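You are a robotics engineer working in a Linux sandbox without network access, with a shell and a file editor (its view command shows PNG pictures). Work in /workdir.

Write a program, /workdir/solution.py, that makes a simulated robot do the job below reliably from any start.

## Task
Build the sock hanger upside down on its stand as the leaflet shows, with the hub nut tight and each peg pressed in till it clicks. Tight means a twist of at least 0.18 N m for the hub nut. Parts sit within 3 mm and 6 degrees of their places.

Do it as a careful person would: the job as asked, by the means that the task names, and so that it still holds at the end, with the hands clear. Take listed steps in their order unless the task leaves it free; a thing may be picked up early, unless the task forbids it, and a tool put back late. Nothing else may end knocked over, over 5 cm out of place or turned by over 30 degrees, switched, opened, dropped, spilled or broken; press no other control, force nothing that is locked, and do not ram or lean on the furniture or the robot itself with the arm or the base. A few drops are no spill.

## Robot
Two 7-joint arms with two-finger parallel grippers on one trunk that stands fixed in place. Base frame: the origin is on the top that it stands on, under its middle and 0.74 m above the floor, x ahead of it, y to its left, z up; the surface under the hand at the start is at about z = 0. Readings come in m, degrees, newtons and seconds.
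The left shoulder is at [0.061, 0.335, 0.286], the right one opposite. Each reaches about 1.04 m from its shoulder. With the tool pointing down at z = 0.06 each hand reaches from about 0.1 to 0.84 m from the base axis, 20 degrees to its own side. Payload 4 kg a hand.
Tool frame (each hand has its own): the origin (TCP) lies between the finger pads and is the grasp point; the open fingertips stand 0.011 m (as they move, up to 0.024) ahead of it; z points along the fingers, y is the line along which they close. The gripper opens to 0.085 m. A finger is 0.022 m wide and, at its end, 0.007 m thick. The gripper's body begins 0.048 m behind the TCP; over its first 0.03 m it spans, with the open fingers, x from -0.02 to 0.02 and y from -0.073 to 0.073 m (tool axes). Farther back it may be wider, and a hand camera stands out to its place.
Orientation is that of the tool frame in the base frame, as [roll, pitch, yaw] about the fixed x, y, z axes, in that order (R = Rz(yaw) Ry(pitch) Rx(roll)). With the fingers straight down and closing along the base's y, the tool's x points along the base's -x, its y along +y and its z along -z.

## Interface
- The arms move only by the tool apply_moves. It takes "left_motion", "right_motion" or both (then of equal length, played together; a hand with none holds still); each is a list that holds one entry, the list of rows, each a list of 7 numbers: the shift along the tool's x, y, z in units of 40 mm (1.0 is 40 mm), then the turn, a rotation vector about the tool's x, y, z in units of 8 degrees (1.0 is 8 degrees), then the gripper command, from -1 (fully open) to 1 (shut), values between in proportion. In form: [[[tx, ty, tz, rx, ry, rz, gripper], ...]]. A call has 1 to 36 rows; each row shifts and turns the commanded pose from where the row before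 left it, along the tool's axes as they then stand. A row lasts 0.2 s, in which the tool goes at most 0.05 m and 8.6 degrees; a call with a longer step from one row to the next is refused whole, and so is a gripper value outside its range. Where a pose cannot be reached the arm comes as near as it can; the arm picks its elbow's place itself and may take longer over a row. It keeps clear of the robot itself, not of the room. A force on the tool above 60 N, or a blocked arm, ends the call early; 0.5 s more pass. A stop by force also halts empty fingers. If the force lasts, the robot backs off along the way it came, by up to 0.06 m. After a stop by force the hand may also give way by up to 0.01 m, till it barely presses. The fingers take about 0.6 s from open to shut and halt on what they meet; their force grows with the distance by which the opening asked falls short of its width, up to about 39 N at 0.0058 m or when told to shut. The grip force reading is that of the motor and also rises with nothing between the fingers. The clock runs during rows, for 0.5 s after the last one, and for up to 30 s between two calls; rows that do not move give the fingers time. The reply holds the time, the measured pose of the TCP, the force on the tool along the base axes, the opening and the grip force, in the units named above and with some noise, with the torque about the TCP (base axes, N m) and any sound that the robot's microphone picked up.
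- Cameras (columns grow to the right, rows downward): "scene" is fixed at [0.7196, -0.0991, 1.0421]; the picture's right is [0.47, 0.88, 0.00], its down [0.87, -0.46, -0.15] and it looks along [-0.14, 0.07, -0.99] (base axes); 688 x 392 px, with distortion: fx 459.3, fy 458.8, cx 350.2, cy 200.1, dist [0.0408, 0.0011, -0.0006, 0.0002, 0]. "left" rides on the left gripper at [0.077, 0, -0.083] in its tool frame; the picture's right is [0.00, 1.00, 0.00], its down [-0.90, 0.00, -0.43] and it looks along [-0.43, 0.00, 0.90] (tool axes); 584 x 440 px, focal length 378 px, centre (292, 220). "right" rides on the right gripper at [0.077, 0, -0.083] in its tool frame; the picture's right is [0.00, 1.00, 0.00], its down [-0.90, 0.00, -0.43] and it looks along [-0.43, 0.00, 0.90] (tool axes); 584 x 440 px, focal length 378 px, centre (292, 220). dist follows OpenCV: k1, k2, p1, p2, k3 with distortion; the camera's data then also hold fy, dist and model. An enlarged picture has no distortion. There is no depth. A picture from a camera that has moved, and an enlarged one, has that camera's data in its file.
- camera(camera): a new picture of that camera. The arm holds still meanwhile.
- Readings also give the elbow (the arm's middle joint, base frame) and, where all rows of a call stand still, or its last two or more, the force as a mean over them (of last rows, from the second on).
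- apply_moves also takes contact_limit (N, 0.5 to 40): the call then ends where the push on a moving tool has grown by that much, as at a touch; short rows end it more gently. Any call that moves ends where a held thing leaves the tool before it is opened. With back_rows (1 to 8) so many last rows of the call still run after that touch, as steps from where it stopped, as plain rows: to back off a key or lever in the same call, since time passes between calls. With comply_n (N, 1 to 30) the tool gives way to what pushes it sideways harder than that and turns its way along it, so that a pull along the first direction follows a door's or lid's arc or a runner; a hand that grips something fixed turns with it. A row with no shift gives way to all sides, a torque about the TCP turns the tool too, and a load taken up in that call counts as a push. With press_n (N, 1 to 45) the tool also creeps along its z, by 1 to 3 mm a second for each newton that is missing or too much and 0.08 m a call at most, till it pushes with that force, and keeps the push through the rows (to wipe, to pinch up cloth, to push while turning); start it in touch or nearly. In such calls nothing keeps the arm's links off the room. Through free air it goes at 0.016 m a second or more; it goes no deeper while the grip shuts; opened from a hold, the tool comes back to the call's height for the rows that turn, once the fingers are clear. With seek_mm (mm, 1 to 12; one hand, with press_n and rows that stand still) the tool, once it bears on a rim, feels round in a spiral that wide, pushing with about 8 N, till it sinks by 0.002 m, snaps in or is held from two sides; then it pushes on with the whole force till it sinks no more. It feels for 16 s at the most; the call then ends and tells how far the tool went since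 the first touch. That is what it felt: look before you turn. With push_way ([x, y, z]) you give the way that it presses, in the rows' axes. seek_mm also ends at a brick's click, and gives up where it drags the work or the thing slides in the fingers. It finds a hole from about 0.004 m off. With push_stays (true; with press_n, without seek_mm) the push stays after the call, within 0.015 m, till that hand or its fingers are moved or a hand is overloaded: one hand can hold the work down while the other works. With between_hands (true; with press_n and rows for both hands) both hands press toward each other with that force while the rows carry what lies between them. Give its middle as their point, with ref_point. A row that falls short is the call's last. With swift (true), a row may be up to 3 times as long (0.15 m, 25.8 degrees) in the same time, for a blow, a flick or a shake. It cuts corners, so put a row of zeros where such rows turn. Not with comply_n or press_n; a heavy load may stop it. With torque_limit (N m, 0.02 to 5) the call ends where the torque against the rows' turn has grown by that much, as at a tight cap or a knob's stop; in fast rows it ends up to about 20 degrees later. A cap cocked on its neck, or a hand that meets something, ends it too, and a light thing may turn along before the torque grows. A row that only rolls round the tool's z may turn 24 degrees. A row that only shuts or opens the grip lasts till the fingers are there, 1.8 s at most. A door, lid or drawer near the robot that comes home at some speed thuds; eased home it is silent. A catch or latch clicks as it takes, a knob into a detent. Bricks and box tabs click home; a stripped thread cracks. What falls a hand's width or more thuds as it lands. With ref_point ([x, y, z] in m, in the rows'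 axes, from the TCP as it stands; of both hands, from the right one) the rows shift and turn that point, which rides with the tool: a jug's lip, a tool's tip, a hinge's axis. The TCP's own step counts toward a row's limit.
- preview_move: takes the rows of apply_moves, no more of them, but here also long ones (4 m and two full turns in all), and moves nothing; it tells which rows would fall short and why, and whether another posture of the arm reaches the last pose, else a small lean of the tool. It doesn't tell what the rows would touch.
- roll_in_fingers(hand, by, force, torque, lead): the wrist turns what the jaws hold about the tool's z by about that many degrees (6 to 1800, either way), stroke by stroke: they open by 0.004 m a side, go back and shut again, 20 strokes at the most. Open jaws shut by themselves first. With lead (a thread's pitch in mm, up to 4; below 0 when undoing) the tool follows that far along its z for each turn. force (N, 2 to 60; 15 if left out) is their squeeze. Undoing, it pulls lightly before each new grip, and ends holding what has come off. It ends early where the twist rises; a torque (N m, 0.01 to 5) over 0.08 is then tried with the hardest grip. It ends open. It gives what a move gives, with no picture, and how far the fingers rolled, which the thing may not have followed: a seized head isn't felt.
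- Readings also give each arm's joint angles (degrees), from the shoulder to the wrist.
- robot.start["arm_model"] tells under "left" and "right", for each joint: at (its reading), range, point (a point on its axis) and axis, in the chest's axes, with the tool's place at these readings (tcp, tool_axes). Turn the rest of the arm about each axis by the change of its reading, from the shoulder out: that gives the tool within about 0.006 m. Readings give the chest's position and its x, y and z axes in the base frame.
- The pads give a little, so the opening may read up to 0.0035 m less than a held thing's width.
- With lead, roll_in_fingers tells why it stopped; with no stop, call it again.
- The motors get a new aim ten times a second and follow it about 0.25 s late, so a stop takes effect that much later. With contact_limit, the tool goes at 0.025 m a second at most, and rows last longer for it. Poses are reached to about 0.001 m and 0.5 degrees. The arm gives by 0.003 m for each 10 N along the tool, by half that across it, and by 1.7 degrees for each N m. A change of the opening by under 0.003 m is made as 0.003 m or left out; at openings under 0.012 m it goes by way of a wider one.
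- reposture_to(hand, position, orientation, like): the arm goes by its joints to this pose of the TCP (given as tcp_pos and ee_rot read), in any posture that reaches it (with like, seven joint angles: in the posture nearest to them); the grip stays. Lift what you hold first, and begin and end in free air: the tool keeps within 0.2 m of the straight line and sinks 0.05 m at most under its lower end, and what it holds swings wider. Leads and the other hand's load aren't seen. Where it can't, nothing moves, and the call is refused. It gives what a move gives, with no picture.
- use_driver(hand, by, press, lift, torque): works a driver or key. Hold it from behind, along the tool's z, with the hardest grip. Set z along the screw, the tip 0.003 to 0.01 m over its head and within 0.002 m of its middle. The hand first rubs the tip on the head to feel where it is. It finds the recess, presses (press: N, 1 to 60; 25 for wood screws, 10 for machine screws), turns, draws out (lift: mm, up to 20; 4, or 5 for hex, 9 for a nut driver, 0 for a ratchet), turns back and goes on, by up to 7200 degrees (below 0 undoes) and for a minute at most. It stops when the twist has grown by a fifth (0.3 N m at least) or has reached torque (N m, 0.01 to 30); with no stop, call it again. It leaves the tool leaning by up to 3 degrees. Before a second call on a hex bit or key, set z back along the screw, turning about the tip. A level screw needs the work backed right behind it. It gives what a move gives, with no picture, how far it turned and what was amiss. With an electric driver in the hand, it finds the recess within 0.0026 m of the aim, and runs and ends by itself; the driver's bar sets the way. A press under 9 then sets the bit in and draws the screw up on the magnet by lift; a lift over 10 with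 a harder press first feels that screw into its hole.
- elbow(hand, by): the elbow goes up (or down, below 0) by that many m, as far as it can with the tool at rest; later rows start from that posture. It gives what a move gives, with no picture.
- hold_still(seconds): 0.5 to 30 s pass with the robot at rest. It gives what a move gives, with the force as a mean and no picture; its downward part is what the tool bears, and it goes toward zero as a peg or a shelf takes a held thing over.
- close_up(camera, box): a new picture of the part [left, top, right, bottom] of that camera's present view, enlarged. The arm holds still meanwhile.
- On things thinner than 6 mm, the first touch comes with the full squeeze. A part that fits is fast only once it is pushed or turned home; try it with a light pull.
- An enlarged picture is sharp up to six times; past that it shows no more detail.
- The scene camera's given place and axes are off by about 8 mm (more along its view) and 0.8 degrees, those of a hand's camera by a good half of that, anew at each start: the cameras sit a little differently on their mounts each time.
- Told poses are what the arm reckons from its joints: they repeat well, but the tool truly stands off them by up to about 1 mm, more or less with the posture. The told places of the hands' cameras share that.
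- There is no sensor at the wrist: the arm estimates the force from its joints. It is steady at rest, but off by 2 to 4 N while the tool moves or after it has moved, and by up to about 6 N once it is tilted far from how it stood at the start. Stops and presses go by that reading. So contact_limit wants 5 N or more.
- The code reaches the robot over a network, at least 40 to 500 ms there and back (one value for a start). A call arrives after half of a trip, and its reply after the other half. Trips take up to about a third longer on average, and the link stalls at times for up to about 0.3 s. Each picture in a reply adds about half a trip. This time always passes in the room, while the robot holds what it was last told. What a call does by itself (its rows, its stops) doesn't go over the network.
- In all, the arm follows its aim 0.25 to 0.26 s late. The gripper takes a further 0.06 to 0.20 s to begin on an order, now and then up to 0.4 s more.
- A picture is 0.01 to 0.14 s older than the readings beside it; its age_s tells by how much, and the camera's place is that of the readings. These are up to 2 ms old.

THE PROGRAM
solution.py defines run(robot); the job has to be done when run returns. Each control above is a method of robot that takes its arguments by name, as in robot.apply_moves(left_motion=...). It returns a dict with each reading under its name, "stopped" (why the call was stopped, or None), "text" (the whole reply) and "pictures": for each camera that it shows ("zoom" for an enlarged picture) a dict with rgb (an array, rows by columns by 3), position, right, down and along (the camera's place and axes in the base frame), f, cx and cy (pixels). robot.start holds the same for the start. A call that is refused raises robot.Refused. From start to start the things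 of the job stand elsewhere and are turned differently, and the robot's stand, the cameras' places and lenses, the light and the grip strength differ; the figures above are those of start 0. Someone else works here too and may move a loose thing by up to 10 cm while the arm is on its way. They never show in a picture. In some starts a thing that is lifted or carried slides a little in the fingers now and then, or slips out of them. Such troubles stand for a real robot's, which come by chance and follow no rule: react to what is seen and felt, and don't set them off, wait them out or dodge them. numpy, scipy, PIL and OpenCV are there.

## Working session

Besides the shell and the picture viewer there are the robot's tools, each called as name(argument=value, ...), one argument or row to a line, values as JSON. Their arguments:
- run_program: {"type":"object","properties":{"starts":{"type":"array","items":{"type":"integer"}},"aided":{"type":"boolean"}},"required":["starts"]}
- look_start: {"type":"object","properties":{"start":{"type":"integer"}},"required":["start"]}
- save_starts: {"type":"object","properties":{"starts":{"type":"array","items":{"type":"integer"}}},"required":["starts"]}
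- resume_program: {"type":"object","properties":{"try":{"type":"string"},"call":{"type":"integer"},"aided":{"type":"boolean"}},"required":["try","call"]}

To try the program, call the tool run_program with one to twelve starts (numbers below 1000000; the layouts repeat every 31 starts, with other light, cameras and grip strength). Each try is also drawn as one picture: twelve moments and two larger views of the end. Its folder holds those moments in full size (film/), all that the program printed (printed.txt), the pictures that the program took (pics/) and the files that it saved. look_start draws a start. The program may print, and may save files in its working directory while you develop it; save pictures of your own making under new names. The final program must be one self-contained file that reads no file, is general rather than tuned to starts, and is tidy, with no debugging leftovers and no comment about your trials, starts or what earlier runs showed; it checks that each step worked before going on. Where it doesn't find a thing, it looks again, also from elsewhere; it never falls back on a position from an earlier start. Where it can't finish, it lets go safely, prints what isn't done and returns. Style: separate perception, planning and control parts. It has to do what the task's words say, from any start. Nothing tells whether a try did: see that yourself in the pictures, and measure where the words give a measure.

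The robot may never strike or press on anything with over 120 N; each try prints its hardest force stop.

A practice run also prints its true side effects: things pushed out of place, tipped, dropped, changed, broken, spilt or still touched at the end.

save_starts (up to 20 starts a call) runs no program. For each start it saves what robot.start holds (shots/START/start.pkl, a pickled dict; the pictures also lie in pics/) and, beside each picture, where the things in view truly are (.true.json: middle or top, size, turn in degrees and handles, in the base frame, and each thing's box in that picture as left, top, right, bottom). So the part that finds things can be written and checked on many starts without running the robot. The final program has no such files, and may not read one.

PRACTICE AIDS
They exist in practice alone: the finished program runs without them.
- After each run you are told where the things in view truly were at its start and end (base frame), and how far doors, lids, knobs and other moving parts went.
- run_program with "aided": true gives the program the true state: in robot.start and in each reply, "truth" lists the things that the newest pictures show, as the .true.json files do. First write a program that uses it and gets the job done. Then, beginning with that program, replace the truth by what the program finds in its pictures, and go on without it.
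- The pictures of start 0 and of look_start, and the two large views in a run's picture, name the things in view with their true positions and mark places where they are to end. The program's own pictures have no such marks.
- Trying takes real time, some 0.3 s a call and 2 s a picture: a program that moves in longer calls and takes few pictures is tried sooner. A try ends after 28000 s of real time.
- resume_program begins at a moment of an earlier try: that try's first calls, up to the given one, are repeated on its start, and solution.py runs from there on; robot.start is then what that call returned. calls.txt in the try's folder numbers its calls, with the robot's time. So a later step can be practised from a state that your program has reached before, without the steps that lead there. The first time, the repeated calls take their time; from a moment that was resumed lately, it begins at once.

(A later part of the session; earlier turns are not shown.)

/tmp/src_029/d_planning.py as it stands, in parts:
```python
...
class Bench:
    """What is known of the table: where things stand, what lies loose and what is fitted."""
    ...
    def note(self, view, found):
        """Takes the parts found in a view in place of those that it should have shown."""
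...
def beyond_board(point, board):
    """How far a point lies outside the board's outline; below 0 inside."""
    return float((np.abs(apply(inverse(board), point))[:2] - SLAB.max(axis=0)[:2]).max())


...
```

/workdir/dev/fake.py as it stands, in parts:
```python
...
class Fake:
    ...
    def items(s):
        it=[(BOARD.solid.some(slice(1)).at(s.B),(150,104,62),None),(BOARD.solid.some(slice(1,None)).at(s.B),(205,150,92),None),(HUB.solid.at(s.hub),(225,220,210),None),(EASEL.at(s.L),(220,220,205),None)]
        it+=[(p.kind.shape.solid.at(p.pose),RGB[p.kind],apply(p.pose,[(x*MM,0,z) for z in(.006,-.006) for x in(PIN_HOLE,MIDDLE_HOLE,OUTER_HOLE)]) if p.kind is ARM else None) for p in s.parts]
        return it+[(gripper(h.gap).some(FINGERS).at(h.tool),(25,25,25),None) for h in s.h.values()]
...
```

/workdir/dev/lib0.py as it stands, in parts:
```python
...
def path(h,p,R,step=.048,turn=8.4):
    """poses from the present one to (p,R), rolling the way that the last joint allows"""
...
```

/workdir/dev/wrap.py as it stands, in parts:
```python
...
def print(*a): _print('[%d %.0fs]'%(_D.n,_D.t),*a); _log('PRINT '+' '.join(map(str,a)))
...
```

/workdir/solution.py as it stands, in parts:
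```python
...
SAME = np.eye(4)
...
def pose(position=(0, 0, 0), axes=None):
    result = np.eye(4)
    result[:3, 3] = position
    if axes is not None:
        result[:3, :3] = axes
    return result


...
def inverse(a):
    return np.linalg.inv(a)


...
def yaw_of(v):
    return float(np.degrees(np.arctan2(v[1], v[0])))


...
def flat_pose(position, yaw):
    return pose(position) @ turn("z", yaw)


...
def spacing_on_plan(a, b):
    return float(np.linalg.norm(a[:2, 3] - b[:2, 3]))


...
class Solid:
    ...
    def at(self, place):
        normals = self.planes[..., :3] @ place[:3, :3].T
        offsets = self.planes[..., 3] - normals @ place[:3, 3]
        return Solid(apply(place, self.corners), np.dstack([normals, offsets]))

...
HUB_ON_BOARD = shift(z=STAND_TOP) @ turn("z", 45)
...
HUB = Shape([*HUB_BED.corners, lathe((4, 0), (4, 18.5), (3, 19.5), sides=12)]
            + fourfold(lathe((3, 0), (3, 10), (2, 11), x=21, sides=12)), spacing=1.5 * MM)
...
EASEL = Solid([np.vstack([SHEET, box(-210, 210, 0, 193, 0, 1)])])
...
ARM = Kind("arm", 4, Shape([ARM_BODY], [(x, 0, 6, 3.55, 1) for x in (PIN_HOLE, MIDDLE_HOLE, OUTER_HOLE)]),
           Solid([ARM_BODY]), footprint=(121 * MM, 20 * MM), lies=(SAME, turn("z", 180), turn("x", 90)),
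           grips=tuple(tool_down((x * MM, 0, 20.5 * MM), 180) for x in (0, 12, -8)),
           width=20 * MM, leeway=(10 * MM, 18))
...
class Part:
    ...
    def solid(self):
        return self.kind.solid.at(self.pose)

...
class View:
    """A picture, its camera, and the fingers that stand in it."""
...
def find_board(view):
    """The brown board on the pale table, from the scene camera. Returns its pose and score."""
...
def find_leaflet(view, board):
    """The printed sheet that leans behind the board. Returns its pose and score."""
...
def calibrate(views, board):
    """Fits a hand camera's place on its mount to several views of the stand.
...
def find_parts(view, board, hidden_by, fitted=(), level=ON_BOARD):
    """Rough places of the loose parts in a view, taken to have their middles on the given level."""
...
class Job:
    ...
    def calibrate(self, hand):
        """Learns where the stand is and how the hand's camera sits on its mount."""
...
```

```bash
cd /workdir; ls runs/030_start245/pics | tr '\n' ' ' | cut -c1-3500; echo; sed -n 255,300p runs/030_start245/calls.txt | tr '\n' ';'
```

```text
000_left.json 000_left.png 000_right.json 000_right.png 000_scene.json 000_scene.png 004_scene.json 004_scene.png 007_left.json 007_left.png 009_left.json 009_left.png 012_left.json 012_left.png 014_left.json 014_left.png 018_right.json 018_right.png 021_right.json 021_right.png 023_right.json 023_right.png 026_right.json 026_right.png 029_right.json 029_right.png 030_zoom.json 030_zoom.png 033_zoom.json 033_zoom.png 048_left.json 048_left.png 049_zoom.json 049_zoom.png 053_zoom.json 053_zoom.png 057_right.json 057_right.png 058_zoom.json 058_zoom.png 061_right.json 061_right.png 063_right.json 063_right.png 066_right.json 066_right.png 068_right.json 068_right.png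 069_zoom.json 069_zoom.png 083_left.json 083_left.png 084_zoom.json 084_zoom.png 088_left.json 088_left.png 090_left.json 090_left.png 092_left.json 092_left.png 095_left.json 095_left.png 098_zoom.json 098_zoom.png 107_zoom.json 107_zoom.png 112_right.json 112_right.png 113_zoom.json 113_zoom.png 116_zoom.json 116_zoom.png 122_zoom.json 122_zoom.png 130_zoom.json 130_zoom.png 132_right.json 132_right.png 133_zoom.json 133_zoom.png 136_zoom.json 136_zoom.png 144_zoom.json 144_zoom.png 152_zoom.json 152_zoom.png 155_left.json 155_left.png 156_zoom.json 156_zoom.png 159_zoom.json 159_zoom.png 168_zoom.json 168_zoom.png 175_zoom.json 175_zoom.png 178_right.json 178_right.png 179_zoom.json 179_zoom.png 182_zoom.json 182_zoom.png 189_zoom.json 189_zoom.png 196_zoom.json 196_zoom.png 199_right.json 199_right.png 202_left.json 202_left.png 203_zoom.json 203_zoom.png 205_zoom.json 205_zoom.png 214_zoom.json 214_zoom.png 223_zoom.json 223_zoom.png 233_zoom.json 233_zoom.png 245_zoom.json 245_zoom.png 255_zoom.json 255_zoom.png 267_zoom.json 267_zoom.png 278_zoom.json 278_zoom.png 280_left.json 280_left.png 290_left.json 290_left.png 292_left.json 292_left.png 294_left.json 294_left.png 296_left.json 296_left.png 298_left.json 298_left.png 300_left.json 300_left.png 301_zoom.json 301_zoom.png 304_zoom.json 304_zoom.png 312_zoom.json 312_zoom.png 322_zoom.json 322_zoom.png 332_zoom.json 332_zoom.png 336_left.json 336_left.png 337_zoom.json 337_zoom.png 339_zoom.json 339_zoom.png 347_zoom.json 347_zoom.png 357_zoom.json 357_zoom.png 368_zoom.json 368_zoom.png 371_zoom.json 371_zoom.png 376_zoom.json 376_zoom.png 386_right.json 386_right.png 387_zoom.json 387_zoom.png 389_zoom.json 389_zoom.png 397_zoom.json 397_zoom.png 407_zoom.json 407_zoom.png 417_zoom.json 417_zoom.png 419_left.json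 419_left.png 420_zoom.json 420_zoom.png 422_zoom.json 422_zoom.png 430_zoom.json 430_zoom.png 432_zoom.json 432_zoom.png 441_zoom.json 441_zoom.png 450_zoom.json 450_zoom.png 452_right.json 452_right.png 453_zoom.json 453_zoom.png 455_zoom.json 455_zoom.png 462_zoom.json 462_zoom.png 472_zoom.json 472_zoom.png 481_zoom.json 481_zoom.png 484_left.json 484_left.png 485_zoom.json 485_zoom.png 487_zoom.json 487_zoom.png 494_zoom.json 494_zoom.png 503_zoom.json 503_zoom.png 515_zoom.json 515_zoom.png 518_zoom.json 518_zoom.png 522_zoom.json 522_zoom.png 533_left.json 533_left.png 534_zoom.json 534_zoom.png 537_zoom.json 537_zoom.png 545_zoom.json 545_zoom.png 553_zoom.json 553_zoom.png 562_zoom.json 562_zoom.png 566_left.json 566_left.png 567_zoom.json 567_zoom.png 569_zoom.json 569_zoom.png 577_zoom.json 577_zoom.png 585_zoom.json 585_zoom.png 595_zoom.json 595_zoom.png 597_zoom.json 597_zoom.png 599_zoom.json 599_zoom.png 601_zoom.json 601_zoom.png 603_zoom.json 603_zoom.png 605_right.json 605_right.png 

255 739.0 s apply_moves;256 739.4 s camera;257 743.6 s apply_moves;258 743.9 s camera;259 752.8 s apply_moves;260 753.0 s camera;261 757.1 s apply_moves;262 757.5 s camera;263 758.8 s close_up;264 773.4 s apply_moves;265 773.8 s close_up;266 775.2 s apply_moves;267 776.4 s apply_moves;268 777.6 s apply_moves;269 779.3 s apply_moves;270 780.5 s apply_moves;271 781.7 s apply_moves;272 785.3 s apply_moves;273 785.7 s close_up;274 789.7 s apply_moves;275 790.9 s apply_moves;276 793.5 s apply_moves;277 794.9 s apply_moves;278 796.3 s apply_moves;279 797.8 s apply_moves;280 800.3 s apply_moves;281 803.5 s apply_moves;282 803.8 s close_up;283 805.2 s apply_moves;284 806.4 s apply_moves;285 807.6 s apply_moves;286 809.4 s apply_moves;287 812.0 s apply_moves;288 813.0 s apply_moves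;289 814.0 s apply_moves;290 815.3 s apply_moves;291 816.7 s apply_moves;292 817.0 s close_up;293 820.5 s apply_moves;294 821.8 s apply_moves;295 824.0 s apply_moves;296 824.3 s camera;297 825.6 s close_up;298 828.8 s apply_moves;299 829.1 s close_up;300 830.5 s apply_moves;
```

```bash
cd /workdir; cat src/e_control.py; sed -n 1,183p src/b_models.py
```

```text
# =============================================================================
# Control
# =============================================================================

class Mishap(Exception):
    """A step went wrong in a way that another attempt may mend."""


class Lost(Mishap):
    """The hanger may no longer be where it was thought to be."""


class UpsideDown(Exception):
    """A peg sinks home without a click: its arm, whose faces look alike, lies the wrong way up."""

    def __init__(self, index):
        super().__init__(f"arm {index + 1} lies upside down")
        self.index = index


class Unfinished(Exception):
    """The job cannot be finished."""


class Link:
    """The robot's controls and its newest readings."""

    def __init__(self, robot):
        self.robot, self.readings, self.sounds = robot, dict(robot.start), ""

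    def call(self, control, **arguments):
        try:
            reply = getattr(self.robot, control)(**arguments)
        except self.robot.Refused as refusal:
            raise Mishap(f"{control} was refused: {refusal}") from refusal
        self.readings.update(reply)
        self.sounds += str(reply.get("heard") or "")
        return reply

    def heard_click(self):
        """Whether something has clicked home since this was last asked."""
        sounds, self.sounds = self.sounds, ""
        return "snap" in sounds or "click" in sounds


class Hand:
    """One arm with its gripper and camera.

    aim: the pose that it was last told to take.
    correction: how the camera sits on its mount.
    offset: what must be added to the places that this arm reckons, to agree with the other arm.
    """

    ROW_SHIFT, ROW_TURN, MOST_ROWS = 40 * MM, 8.0, 36
    GIVE = 0.55 * MM  # for each newton
    REST_POSTURE = (0, 12, 0, 82, 0, 86, 0)

    def __init__(self, link, side):
        self.link, self.side = link, side
        self.reach = Reach(link.robot.start, side)
        self.lens = View(link.robot.start["pictures"][side])
        self.correction, self.offset = SAME, np.zeros(3)
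        self.aim, self.opening, self.load = self.tool, self.gap, None

    def reading(self, name):
        return self.link.readings[f"{self.side}_{name}"]

    @property
    def tool(self):
        axes = Rotation.from_euler("xyz", self.reading("ee_rot"), degrees=True).as_matrix()
        return pose(self.reading("tcp_pos") + self.offset, axes)

    @property
    def gap(self):
        return min(self.reading("finger_gap"), FULL_OPENING)

    @property
    def joints(self):
        return self.reading("joint angles")

    @property
    def roll(self):
        return self.joints[6]

    def easiest(self, tools):
        """Of several tool poses, the one that this arm takes most easily."""
        return min(tools, key=lambda tool: self.reach.effort(tool, self.roll))

    def held(self):
        return Part(self.load.kind, self.tool @ self.load.in_hand)

    def body(self):
        """The gripper and its load, in the tool's frame."""
        if self.load:
            return Solid.union([gripper(self.load.width), self.load.kind.solid.at(self.load.in_hand)])
        return Solid.union([gripper(self.gap), gripper(self.opening)])

    # ----- Pictures -----

    def view_of(self, picture):
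        return View({**picture, "position": picture["position"] + self.offset}, self.correction, self.gap)

    def view(self):
        return self.view_of(self.link.call("camera", camera=self.side)["pictures"][self.side])

    def zoom(self, points, margin=12 * MM):
        """An enlarged picture that holds the points."""
        local = apply(inverse(self.tool @ CAMERA_ON_TOOL @ self.correction), np.reshape(points, (-1, 3)))
        pixels, size = self.lens.pixels(local), np.array(self.lens.tones.shape[1::-1])
        spans = np.ptp(pixels, axis=0) + 2 * margin * self.lens.focal / max(local[:, 2].min(), 0.05)
        half = size / 2 * np.clip((spans / size).max(), 1 / 5, 1)
        middle = np.clip((pixels.min(axis=0) + pixels.max(axis=0)) / 2, half, size - half)
        frame_box = [int(value) for value in (*(middle - half), *(middle + half))]
        return self.view_of(self.link.call("close_up", camera=self.side, box=frame_box)["pictures"]["zoom"])

    # ----- Motion -----

    def play(self, poses, **options):
        """Runs the tool through the poses, one row each. Returns why it stopped early, or None."""
        scale = [self.ROW_SHIFT] * 3 + [self.ROW_TURN] * 3
        rows = [[*(untwist(inverse(before) @ after) / scale).tolist(), float(1 - 2 * self.opening / FULL_OPENING)]
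                for before, after in zip([self.aim] + poses, poses)]
        for first in range(0, len(rows), self.MOST_ROWS):
            last = min(first + self.MOST_ROWS, len(rows))
            stopped = self.link.call("apply_moves", **{f"{self.side}_motion": [rows[first:last]]}, **options)["stopped"]
            self.aim = self.tool if stopped else poses[last - 1]
            if self.load and self.gap < 3 * MM:
                raise Mishap(f"the {self.load.kind.name} slipped out of the {self.side} hand")
            if stopped:
                return stopped
        return None

    def is_at(self, goal, most_shift=2.5 * MM, most_turn=1.5):
        return distance(self.tool, goal) < most_shift and angle(self.tool, goal) < most_turn

    def slide(self, goal, exact=False):
        """A short straight move through free air. A hand that meets something goes back."""
        start = self.aim
        for _ in range(3 if exact else 2):
            self.play(glide(self.aim, goal) + [goal])
            if self.is_at(goal, 0.6 * MM, 0.8) if exact else self.is_at(goal):
                return
            if not self.is_at(goal, 1.5 * MM) and np.linalg.norm(self.reading("ft_force")) > 10:
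                self.play(glide(self.aim, start) + [start])
                raise Lost(f"the {self.side} hand was held up")
            self.aim = self.tool
        if not self.is_at(goal, 5 * MM, 3):
            raise Mishap(f"the {self.side} hand cannot get to its place")

    def travel(self, goal, obstacles, opening=None):
        """A move on a planned route. An arm with a flipped shoulder or wrist, or one that falls short, unwinds."""
        if opening is not None:
            if abs(opening - self.gap) > 3 * MM and obstacles.gap(gripper(opening).at(self.aim)) < 4 * MM:
                self.slide(self.aim @ shift(z=-50 * MM))
            self.opening = opening
        for attempt in range(4):
            if attempt == 2 or self.joints[1] < -10 or self.joints[5] < 0:
                self.unwind(obstacles)
            self.play(plan_route(self.aim, goal, self.body(), obstacles, self.reach, self.roll))
            if self.is_at(goal):
                return
            self.aim = self.tool
        raise Mishap(f"the {self.side} hand cannot get to its place")

    def unwind(self, obstacles):
        """Rises, eases the wrist's joints toward their usual angles, then takes the usual posture."""
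        reach = self.reach
        off_the_stop = -60 * np.sign(self.roll) * reach.roll_sense * (abs(self.roll) > 150)
        top = at_height(self.aim, HIGH) @ turn("z", off_the_stop)
        self.play(plan_route(self.aim, top, self.body(), obstacles, reach, 0.0))
        for _ in range(16):
            way = np.subtract(self.REST_POSTURE, self.joints) * (0, 0, 0, 0, 1, 1, 1)
            if np.abs(way).max() < 45:
                break
            self.aim = self.tool
            step = inverse(reach.tool_at(self.joints)) @ reach.tool_at(self.joints + way.clip(-25, 25))
            self.play(glide(self.aim, pose(top[:3, 3], (self.aim @ step)[:3, :3])))
        rest = reach.tool_at(self.REST_POSTURE)
        with suppress(Mishap):
            self.link.call("reposture_to", hand=self.side, position=rest[:3, 3].tolist(), like=list(self.REST_POSTURE),
                           orientation=Rotation.from_matrix(rest[:3, :3]).as_euler("xyz", degrees=True).tolist())
        self.aim = self.tool

    def feel(self, goal, near_enough=2 * MM):
        """Goes toward goal until it touches something. Returns how far it stayed short."""
        way = unit(goal[:3, 3] - self.aim[:3, 3])
        for limit in (6, 7):
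            stopped = self.play(glide(self.aim, goal) + [goal], contact_limit=limit)
            short = float((goal - self.tool)[:3, 3] @ way)
            if not stopped or short < near_enough:
                break
        return short

    def press(self, force, way):
        """Pushes along a direction, then eases off. Returns whether something was heard to click home."""
        unloaded = np.array(self.reading("ft_force"))
        self.play([self.aim] * 8, press_n=force, push_way=(way @ self.aim[:3, :3]).tolist())
        for _ in range(3):
            push = float((unloaded - self.reading("ft_force")) @ way)
            if push < 3:
                break
            self.aim = self.tool
            self.play(glide(self.aim, pose(-way * push * self.GIVE) @ self.aim))
        self.aim = self.tool
        return self.link.heard_click()

    def wipe(self, pull, force):
        """Bears down on what it touches and draws it along."""
        rows = [self.aim] * 7 + glide(self.aim, pose(pull) @ self.aim, step=5 * MM)
        self.play(rows, press_n=force, push_way=(-UP @ self.aim[:3, :3]).tolist())
        self.aim = self.tool

    def turn_against(self, degrees, torque):
        """Turns about the tool's axis until the twist has grown by torque. Returns whether it did."""
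        return bool(self.play(glide(self.aim, self.aim @ turn("z", degrees), most_turn=2), torque_limit=torque))

    # ----- Fingers -----

    def screw(self, degrees, torque):
        """Rolls the nut along its thread, stroke by stroke. Returns why it stopped early, or an empty text."""
        reply = self.link.call("roll_in_fingers", hand=self.side, by=degrees, torque=torque,
                               lead=float(np.copysign(THREAD_PITCH_MM, degrees)))
        self.aim, self.opening = self.tool, self.gap
        return reply["stopped"] or ""

    def set_opening(self, opening):
        self.opening = float(np.clip(opening, 0, FULL_OPENING))
        self.play([self.aim])

    def shut_on(self, width):
        """Shuts the jaws. Returns whether something of about that width is between them."""
        self.set_opening(0)
        return abs(self.gap - width) < 4.5 * MM + 0.1 * width

    def release(self):
        self.load = None
        self.set_opening(self.gap + RELEASE)


# =============================================================================
# Models of the kit, of what stands around it and of the gripper (tables in mm)
# =============================================================================

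# The board's origin is on the table under the hub; its x runs toward the two peg rails.
BOARD_TOP, STAND_TOP = 12 * MM, 76 * MM
ON_BOARD, ON_HANGER = 19 * MM, 90 * MM  # about where the middle of a loose part lies
SLAB = box(-350, 350, -165, 165, 0, 12)
RAILS = [box(x - 13, x + 13, -111, 134, 12, 23.5) for x in (185.3, 250.3)]
WALLS = [apply(turn("z", 45), wall) for wall in fourfold(box(36.3, 130, -6, 6, 12, 76))]
BOARD = Shape([SLAB] + RAILS + WALLS, spacing=5 * MM)
GROUND = Solid([box(-2000, 2000, -2000, 2000, -50, 0)]
               + [np.vstack([body, body - 50 * MM * UP]) for body in [SLAB] + RAILS])
PALE_WOOD = Solid(RAILS + WALLS)
WALLS_ONLY = Solid(WALLS + [lathe((12, 12), (12, 68), sides=8)])
STAND = Solid(WALLS + [lathe((radius, low), (radius, high), sides=8)
                       for radius, low, high in ((12, 12, 68), (38, 68, 87), (4.5, 76, 95.5))])
HUB_ON_BOARD = shift(z=STAND_TOP) @ turn("z", 45)
HUB_PLAY = 4.9  # how far the hub can turn in its stand, either way

# The hub's origin is the middle of its disc's top; its x runs through a pin.
HUB_BED = Solid([lathe((36, -4.5), (36, 0), sides=48)] + fourfold(box(10.7, 23.8, 10.7, 23.8, 0, 9.2)))
HUB = Shape([*HUB_BED.corners, lathe((4, 0), (4, 18.5), (3, 19.5), sides=12)]
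            + fourfold(lathe((3, 0), (3, 10), (2, 11), x=21, sides=12)), spacing=1.5 * MM)

# The leaflet's origin is the middle of its lower edge; it leans back along its y.
SHEET_ON_LEAFLET = shift(z=4 * MM) @ turn("x", 60)
SHEET = apply(SHEET_ON_LEAFLET, box(-210, 210, 0, 300, -1, 0))
EASEL = Solid([np.vstack([SHEET, box(-210, 210, 0, 193, 0, 1)])])
PRINTED_STROKES = np.array([(77, 113, 175, 15), (175, 113, 77, 15), (-90, 43, 45, 75), (-55, 120, 7, 23),
                            (-93, 178, -7, 205), (-72, 218, -32, 165), (-201, 8, 201, 8), (-201, 140, 201, 140),
                            (-201, 8, -201, 271), (-100, 8, -100, 271), (201, 8, 201, 271)]) * MM

# An arm's x runs outward, from its pin hole to its middle and outer peg holes.
PIN_HOLE, MIDDLE_HOLE, OUTER_HOLE = -50.7, -3.6, 46.4
ARM_BODY = box(-60.5, 60.5, -10, 10, -6, 6)
ARM_ON_HUB = shift(x=(21 - PIN_HOLE) * MM, z=6 * MM)

# The nut's origin is the middle of its underside.
NUT_ON_HUB, NUT_ON_STUD = shift(z=12 * MM), shift(z=19 * MM)
THREAD_PITCH_MM = 1.25

# A peg's z runs from its jaws to its stem; its flat flanks face along y.
PEG_HALF_LENGTH, PEG_COLLAR, PEG_STEM = 33.5 * MM, 24.4 * MM, 9.1 * MM
PEG_WEDGE = 15 * MM  # across its sloping faces
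FLANK_GAP = 13.3 * MM  # jaws that hold a peg by its flanks stand no wider
PEG_BODY = np.array([(sx * half, sy * 6.05, z) for half, z in ((3.1, -33.5), (5.75, -22.9), (8, 21.4))
                     for sx in (-1, 1) for sy in (-1, 1)]) * MM
PEG_BODIES = [PEG_BODY, lathe((8.25, 21.4), (8.25, 24.4)), lathe((2.9, 24.4), (2.9, 32.7), (2.1, 33.5), sides=16)]
STANDING_PEG = Shape(PEG_BODIES[:2], outline_only=True)


@dataclass(frozen=True, eq=False)
class Kind:
    """A kind of part.

    footprint: length and width of its patch of colour from above.
    lies: its resting poses in a level frame at that patch's middle, x along its length.
    grips: tool poses in its own frame with which it can be fitted, the best first.
    width: its width between the jaws in such a grip.
    leeway: how far (m, degrees) a hold may be from such a grip.
    """

    name: str
    count: int
    shape: Shape
    solid: Solid
    footprint: tuple
    lies: tuple
    grips: tuple
    width: float
    leeway: tuple


def peg_kind(name):
    return Kind(name, 4, Shape(PEG_BODIES),
                Solid([PEG_BODY, lathe((8.4, 21.4), (8.4, 24.4), sides=8), box(-2.9, 2.9, -2.9, 2.9, 24.4, 33.5)]),
                footprint=(61 * MM, 13 * MM),
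                lies=tuple(turn("z", end) @ turn("y", 87) @ turn("z", roll) @ shift(z=2 * MM)
                           for end in (0, 180) for roll in (0, 90)),
                grips=tuple(shift(z=depth * MM) @ turn("z", flip)
                            for depth in (-33.5, -27, -37.5, -41.5, -20, -8) for flip in (0, 180)),
                width=12.1 * MM, leeway=(12 * MM, 20))


ARM = Kind("arm", 4, Shape([ARM_BODY], [(x, 0, 6, 3.55, 1) for x in (PIN_HOLE, MIDDLE_HOLE, OUTER_HOLE)]),
           Solid([ARM_BODY]), footprint=(121 * MM, 20 * MM), lies=(SAME, turn("z", 180), turn("x", 90)),
           grips=tuple(tool_down((x * MM, 0, 20.5 * MM), 180) for x in (0, 12, -8)),
           width=20 * MM, leeway=(10 * MM, 18))
NUT = Kind("hub nut", 1,
           Shape([lathe((29, 0), (29, 2.2), sides=48), lathe((14, 2.2), (14, 19), (12, 21), sides=32)]),
           Solid([lathe((30, 0), (30, 2.2), sides=8), lathe((14.5, 2.2), (14.5, 21), sides=8)]),
           footprint=(58 * MM, 58 * MM), lies=(shift(z=-6 * MM), turn("x", 180) @ shift(z=-13 * MM)),
           grips=tuple(tool_down((0, 0, 28.5 * MM), yaw) for yaw in range(0, 360, 45)),
           width=28 * MM, leeway=(2 * MM, 4))
YELLOW_PEG, RED_PEG = peg_kind("yellow peg"), peg_kind("red peg")
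KINDS = (ARM, NUT, YELLOW_PEG, RED_PEG)
PEG_HOLES = {YELLOW_PEG: MIDDLE_HOLE * MM, RED_PEG: OUTER_HOLE * MM}


@dataclass(eq=False)
class Part:
    kind: Kind
    pose: np.ndarray
    score: float = 1.0

    def solid(self):
        return self.kind.solid.at(self.pose)

    def lies_high(self):
        """Whether it lies on top of the stand or the hanger."""
        return self.pose[2, 3] > STAND_TOP - 20 * MM

    def is_on_edge(self):
        return self.kind is ARM and abs(self.pose[2, 2]) < 0.5

    def level_frame(self):
        """A level frame at the part's middle, x along its length."""
        place = self.pose @ inverse(self.kind.lies[0])
        return flat_pose(place[:3, 3], yaw_of(place[:3, 0]))


@dataclass(eq=False)
class Load:
    """A part between the jaws: its pose in the tool's frame and the width at which it is held."""

    kind: Kind
    in_hand: np.ndarray
    width: float


def arm_seat(hub, index):
    return hub @ turn("z", 90 * index) @ ARM_ON_HUB


def peg_seat(arm, kind):
    return arm @ shift(x=PEG_HOLES[kind], z=6 * MM + PEG_COLLAR) @ turn("x", 180)


def seat_on(hub, kind, index):
    """Where a part belongs in the finished hanger."""
    if kind is NUT:
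        return hub @ NUT_ON_HUB
    return arm_seat(hub, index) if kind is ARM else peg_seat(arm_seat(hub, index), kind)


HANGER = Solid.union([kind.solid.at(seat_on(SAME, kind, index)) for kind in KINDS for index in range(kind.count)])
CROSS = Shape([apply(arm_seat(SAME, index), ARM_BODY) for index in range(4)], spacing=2 * MM)

TRUNK = Solid([lathe((75, 0), (75, 500), sides=8)])
FULL_OPENING = 85 * MM
CAMERA_ON_TOOL = pose((0.077, 0, -0.083), np.column_stack([(0, 1, 0), (-0.9027, 0, -0.4303), (-0.4303, 0, 0.9027)]))
FINGERS = slice(10)


def fingertip(opening):
    """How far the fingertips stand ahead of the TCP."""
    return float(np.sqrt((57.5 * MM) ** 2 - (opening / 2 - 5.5 * MM) ** 2)) - 32.8 * MM


def gripper(opening):
    return gripper_for_mm(round(opening / MM))


@lru_cache(maxsize=None)
def gripper_for_mm(opening):
    """The fingers with their links, then the gripper's body, the wrist and the camera."""
    y, z = opening / 2, fingertip(opening * MM) / MM
    crank = np.radians(33.8) - np.arcsin((y - 5) / 57.1)
    knee_y, knee_z = 30.6 + 31.8 * np.cos(crank), -83.4 + 31.8 * np.sin(crank)
    one_side = [prism(11, (y, z), (y + 7, z), (y + 7, z - 38), (y, z - 38)),
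                prism(10, (y + 7, z - 5.5), (y + 11, z - 5.5), (y + 14, z - 9), (y + 14, z - 38), (y + 7, z - 38)),
                prism(13.5, (y + 2, z - 38), (y + 14, z - 36), (y + 30, z - 46), (y + 32, z - 56), (y + 2, z - 50)),
                prism(13.5, (y + 20, z - 50), (y + 32, z - 49), (knee_y + 8, knee_z), (knee_y, knee_z - 8),
                      (knee_y - 8, knee_z)),
                prism(19.5, (y + 2, z - 40), (y + 13, z - 42), (19, -78), (7, -78))]
    return Solid([body * [1, side, 1] for body in one_side for side in (1, -1)]
                 + [box(-20, 20, -37, 37, -98, -48), box(-14, 14, -62, 62, -92, -72),
                    lathe((43, -140), (43, -94), sides=8), box(-56, -30, -21, 21, -121, -81),
                    lathe((60, -360), (46, -140), sides=8), box(35, 86, -47, 47, -165, -140),
                    box(40, 98, -25, 25, -120, -78)])
```

```bash
cd /workdir; python - <<'E'
from PIL import Image, ImageDraw
names=['357_zoom','368_zoom','371_zoom','376_zoom','515_zoom','518_zoom']
ims=[Image.open(f'runs/030_start245/pics/{n}.png').convert('RGB') for n in names]
w,h=ims[0].size
print([i.size for i in ims])
M=Image.new('RGB',(3*584,2*440))
for k,(n,i) in enumerate(zip(names,ims)):
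    i=i.resize((584,440)); ImageDraw.Draw(i).text((5,5),n,fill=(255,0,255)); M.paste(i,((k%3)*584,(k//3)*440))
M.save('dev/pics/m245.png')
E
```

```text
[(584, 440), (584, 440), (584, 440), (584, 440), (584, 440), (584, 440)]Traceback (most recent call last):
  File "<stdin>", line 9, in <module>
    fp = builtins.open(filename, "w+b")
FileNotFoundError: [Errno 2] No such file or directory: 'dev/pics/m245.png'
```

View /workdir/dev/pics/m245.png

```text
The path /workdir/dev/pics/m245.png does not exist. Please provide a valid path.
```

```bash
cd /workdir; ls; ls dev; cat > dev/mont.py <<'E'
import sys
from PIL import Image, ImageDraw
run=sys.argv[1]; names=sys.argv[2:]
import glob
fs=[glob.glob(f'/workdir/runs/{run}/pics/{int(n):03d}_*.png')[0] for n in names]
cols=min(3,len(fs)); rows=(len(fs)+cols-1)//cols
M=Image.new('RGB',(cols*584,rows*440))
for k,f in enumerate(fs):
    i=Image.open(f).convert('RGB').resize((584,440)); ImageDraw.Draw(i).text((5,5),f.split('/')[-1],fill=(255,0,255)); M.paste(i,((k%cols)*584,(k//cols)*440))
M.save('/workdir/pics/m.png')
E
mkdir -p pics; python dev/mont.py 030_start245 357 368 371 376 515 518
```

```text
__pycache__
dev
old
pics
runs
shots
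solution.py
src
start0
build.sh
cal.pkl
col.pkl
core.py
dims.py
exp_common.py
fake.py
fitcore.py
geometry0.py
lib0.py
lib1.py
lint.py
mk.sh
mkresume.py
model3.py
mont.py
rp.py
showlog.py
t1.py
t10.py
t11.py
t12.py
t13.py
t14.py
t2.py
t3.py
t4.py
t5.py
t6.py
t7.py
t8.py
t9.py
tr
truthparts.py
ts
wrap.py
```

View /workdir/pics/m.png

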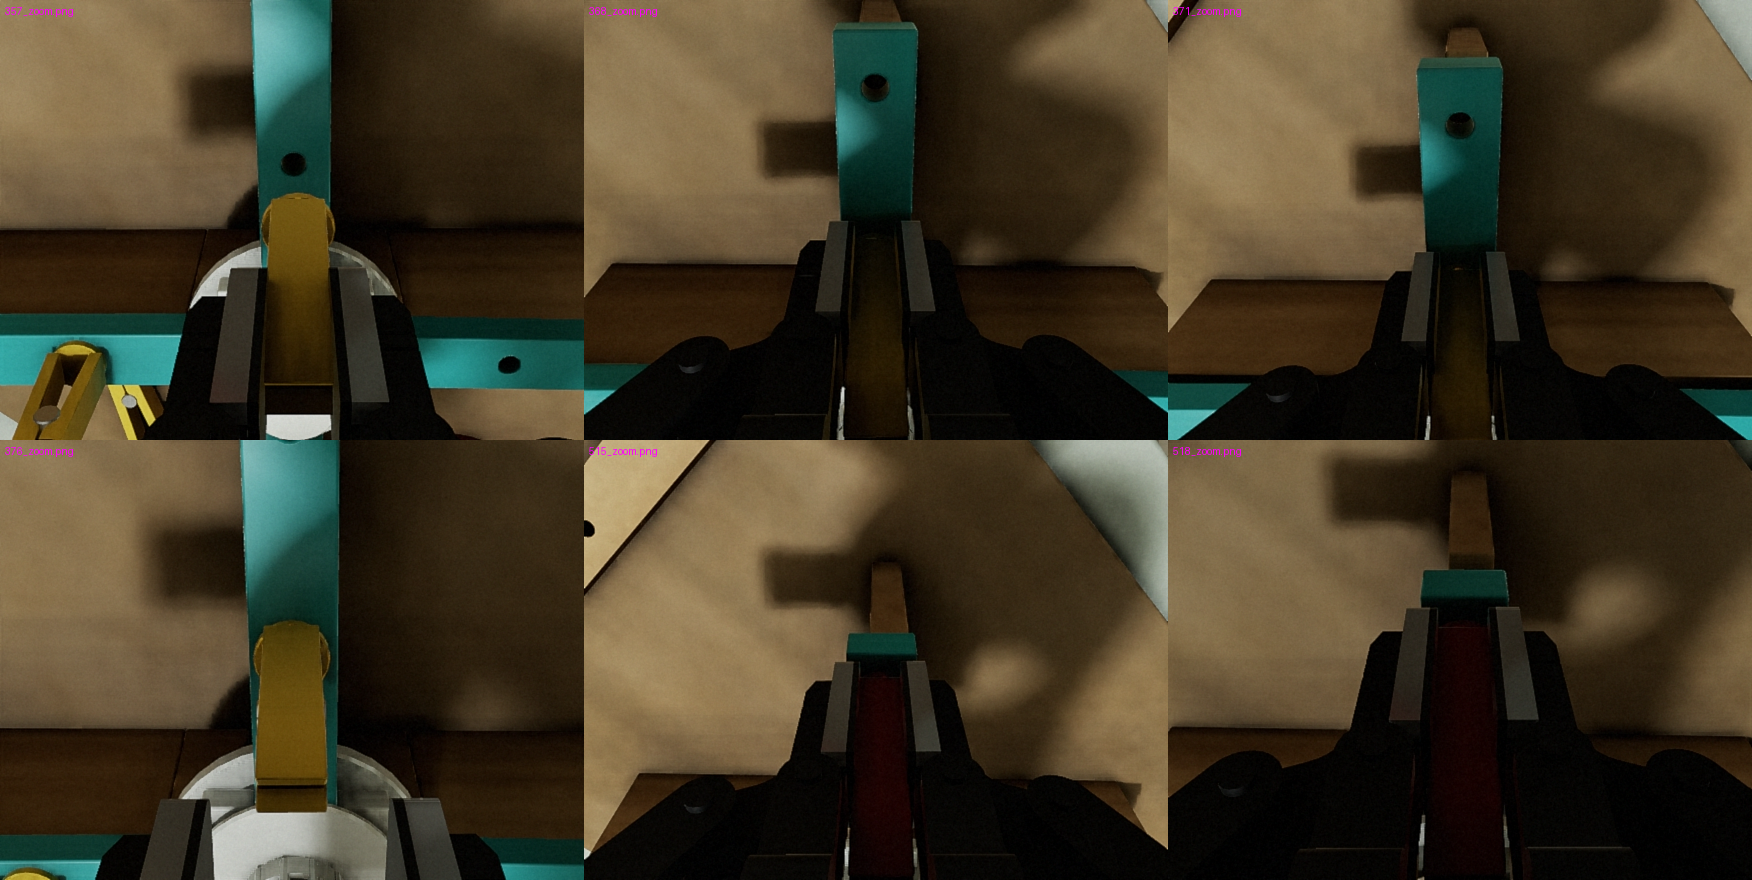

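```bash
cd /workdir; cat > dev/t15.py <<'E'
import sys, json, glob, numpy as np
from PIL import Image
sys.path.insert(0,'/workdir')
import solution as S
from solution import *
def load(run,n):
    f=glob.glob(f'/workdir/runs/{run}/pics/{int(n):03d}_*.png')[0]
    d=json.load(open(f[:-4]+'.json'))
    d={k:(np.array(v) if isinstance(v,list) else v) for k,v in d.items()}
    d['rgb']=np.array(Image.open(f).convert('RGB'))
    return d
if __name__=='__main__':
    run=sys.argv[1]
    print(json.load(open(glob.glob(f'/workdir/runs/{run}/pics/004_*.json')[0])))
    view=View(load(run,4))
    board,score=find_board(view)
    leaflet,_=find_leaflet(view,board)
    level = flat_pose([*board[:2, 3], 0], yaw_of(board[:3, 0]))
    bench=Bench(level, level @ inverse(board) @ leaflet, level @ HUB_ON_BOARD)
    view.pose = level @ inverse(board) @ view.pose
    hidden_by = [EASEL.at(bench.leaflet), HUB.solid.at(bench.hub)]
    bench.note(view, find_parts(view, bench.board, hidden_by, []))
    print('board',level[:3,3],yaw_of(level[:3,0]),score)
    for p in bench.loose:
        if p.kind is ARM: print(p.pose[:3,3].round(4), round(p.score,2), beyond_board(p.pose[:3,3],level))
    views=[View(load(run,n),SAME,0.085) for n in (7,9,12,14)]
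    c,b,h,s=calibrate(views,level)
    print('calibrated',b[:3,3],yaw_of(b[:3,0]),s)
    ch=b@inverse(level)
    for p in bench.loose:
        if p.kind is ARM: print((ch@p.pose)[:3,3].round(4), spacing_on_plan(ch@p.pose,p.pose))
E
python dev/t15.py 030_start245; sed -n 1,125p src/d_planning.py
```

```text
{'position': [0.6792, -0.257, 1.0495], 'right': [0.8929, 0.4502, 0.0], 'down': [0.4277, -0.8482, -0.3125], 'along': [-0.1407, 0.279, -0.9499], 'f': 437.0, 'cx': 350.2, 'cy': 200.1, 'fy': 436.4, 'dist': [0.0408, 0.0011, -0.0006, 0.0002, 0], 'model': 'radial', 'age_s': 0.101}
board [ 0.50156502 -0.01413192  0.        ] 90.1589366887718 0.8195304274559021
[ 0.3822 -0.2445  0.019 ] 0.86 -0.04500000000000007
[ 0.4804 -0.3102  0.019 ] 0.84 -0.05399999999999999
calibrated [ 5.05410132e-01 -1.03858179e-02 -3.23182365e-04] 90.10089213674705 0.6561728119850159
[ 0.3858 -0.2406  0.0187] 0.005291512946270818
[ 0.4839 -0.3064  0.0187] 0.005173396944351542


# =============================================================================
# Planning
# =============================================================================

STANDOFF = 28 * MM
RELEASE, RECEIVE = 14 * MM, 18 * MM
HIGH = 0.36


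@dataclass
class Bench:
    """What is known of the table: where things stand, what lies loose and what is fitted."""

    board: np.ndarray
    leaflet: np.ndarray
    hub: np.ndarray
    loose: list = field(default_factory=list)
    fitted: dict = field(default_factory=dict)

    def ground(self):
        return GROUND.at(self.board)

    def screens(self):
        """What stands up from the table and may hide a part."""
        return [STAND.at(self.board), EASEL.at(self.leaflet)]

    def close_screens(self):
        """What may hide some of a part's edges, true to shape."""
        return [WALLS_ONLY.at(self.board), HUB.solid.at(self.hub)] + self.fitted_solids()

    def fixed(self):
        return Solid.union([self.ground(), TRUNK] + self.screens() + self.fitted_solids())

    def supports(self):
        """What a loose part may rest on, true to shape."""
        return Solid.union([self.ground(), BOARD.solid.at(self.board), HUB_BED.at(self.hub), EASEL.at(self.leaflet)]
                           + self.fitted_solids())

    def obstacles(self, but=None):
        return Solid.union([self.fixed()] + [part.solid() for part in self.loose if part is not but])

    def seat(self, kind, index):
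        if kind in PEG_HOLES:
            return peg_seat(self.fitted[ARM, index].pose, kind)
        return seat_on(self.hub, kind, index)

    def yaw_on_stand(self, place):
        """How far something is turned from the nearest wall of the stand, counterclockwise."""
        return wrap(yaw_of(place[:3, 0]) - yaw_of((self.board @ HUB_ON_BOARD)[:3, 0]), 90)

    def hub_yaw(self):
        return self.yaw_on_stand(self.hub)

    def arms_yaw(self):
        return float(np.mean([self.yaw_on_stand(self.fitted[ARM, index].pose) for index in range(ARM.count)]))

    def hub_slack(self):
        """How far the hub can still turn the way that the nut is tightened."""
        return self.hub_yaw() + HUB_PLAY

    def lacking(self, kind):
        return kind.count - sum(part.kind is kind for part in self.fitted.values())

    def fitted_solids(self, but=()):
        return [part.solid() for part in self.fitted.values() if part.kind not in but and part not in but]

    def take_as_fitted(self, part):
        """Enters an arm that lies flat on a pin, or the nut that sits on the stud. Returns whether it does."""
        if part.kind is NUT:
            seat = self.seat(NUT, 0)
            if spacing_on_plan(part.pose, seat) < 6 * MM and angle_between(part.pose[:3, 2], UP) < 8:
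                self.fitted[NUT, 0] = part
                return True
        elif part.kind is ARM and angle_between(part.pose[:3, 2], UP) < 3:
            pin = shift(x=PIN_HOLE * MM)
            for index in range(ARM.count):
                seat = self.seat(ARM, index)
                if distance(part.pose @ pin, seat @ pin) < 4.5 * MM and angle(part.pose, seat) < 15:
                    place = flat_pose([*part.pose[:2, 3], seat[2, 3]], yaw_of(part.pose[:3, 0]))
                    self.fitted[ARM, index] = Part(ARM, place)
                    return True
        return False

    def suspect(self, kind, place):
        """Notes that a part may have come to lie below a place, on the hanger or on the board."""
        level = ON_HANGER if spacing_on_plan(place, self.hub) < 0.14 else ON_BOARD
        self.loose.append(Part(kind, flat_pose([*place[:2, 3], level], yaw_of(place[:3, 0])) @ kind.lies[0], 0.72))

    def move_board(self, change):
        self.board = change @ self.board
        for part in self.loose:
            part.pose = change @ part.pose

    def move_hanger(self, change):
        self.hub = change @ self.hub
        for part in self.fitted.values():
            part.pose = change @ part.pose

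    def move_arms(self, places):
        """Takes the fastened arms, by their numbers, to the given places; the rest of the hanger follows."""
        changes = [inverse(self.hub) @ place @ inverse(self.fitted[ARM, index].pose) @ self.hub
                   for index, place in places.items()]
        self.move_hanger(self.hub @ twist(np.mean([untwist(change) for change in changes], axis=0)) @ inverse(self.hub))
        for index, place in places.items():
            change = place @ inverse(self.fitted[ARM, index].pose)
            for kind in (ARM, *PEG_HOLES):
                if (kind, index) in self.fitted:
                    self.fitted[kind, index].pose = change @ self.fitted[kind, index].pose

    def note(self, view, found):
        """Takes the parts found in a view in place of those that it should have shown."""
        screens = self.screens() + self.fitted_solids()

        def in_full_view(part):
            points = apply(part.level_frame(), np.outer((-0.4, 0, 0.4), (part.kind.footprint[0], 0, 0)))
            return view.shows(points, screens).all() and angle_between(view.eye - points[1], UP) < 45

        kept = [part for part in self.loose if not in_full_view(part)]
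        new = [part for part in found if in_full_view(part) or not any(
            old.kind is part.kind and spacing_on_plan(old.pose, part.pose) < 40 * MM for old in kept)]
        self.loose = [part for part in kept + new if self.lacking(part.kind)]
```

```bash
cd /workdir; python -c "
from PIL import Image
i=Image.open('runs/030_start245/pics/004_scene.png'); i.resize((1376,784),Image.LANCZOS).save('pics/m.png')"
```

```text
(no output)
```

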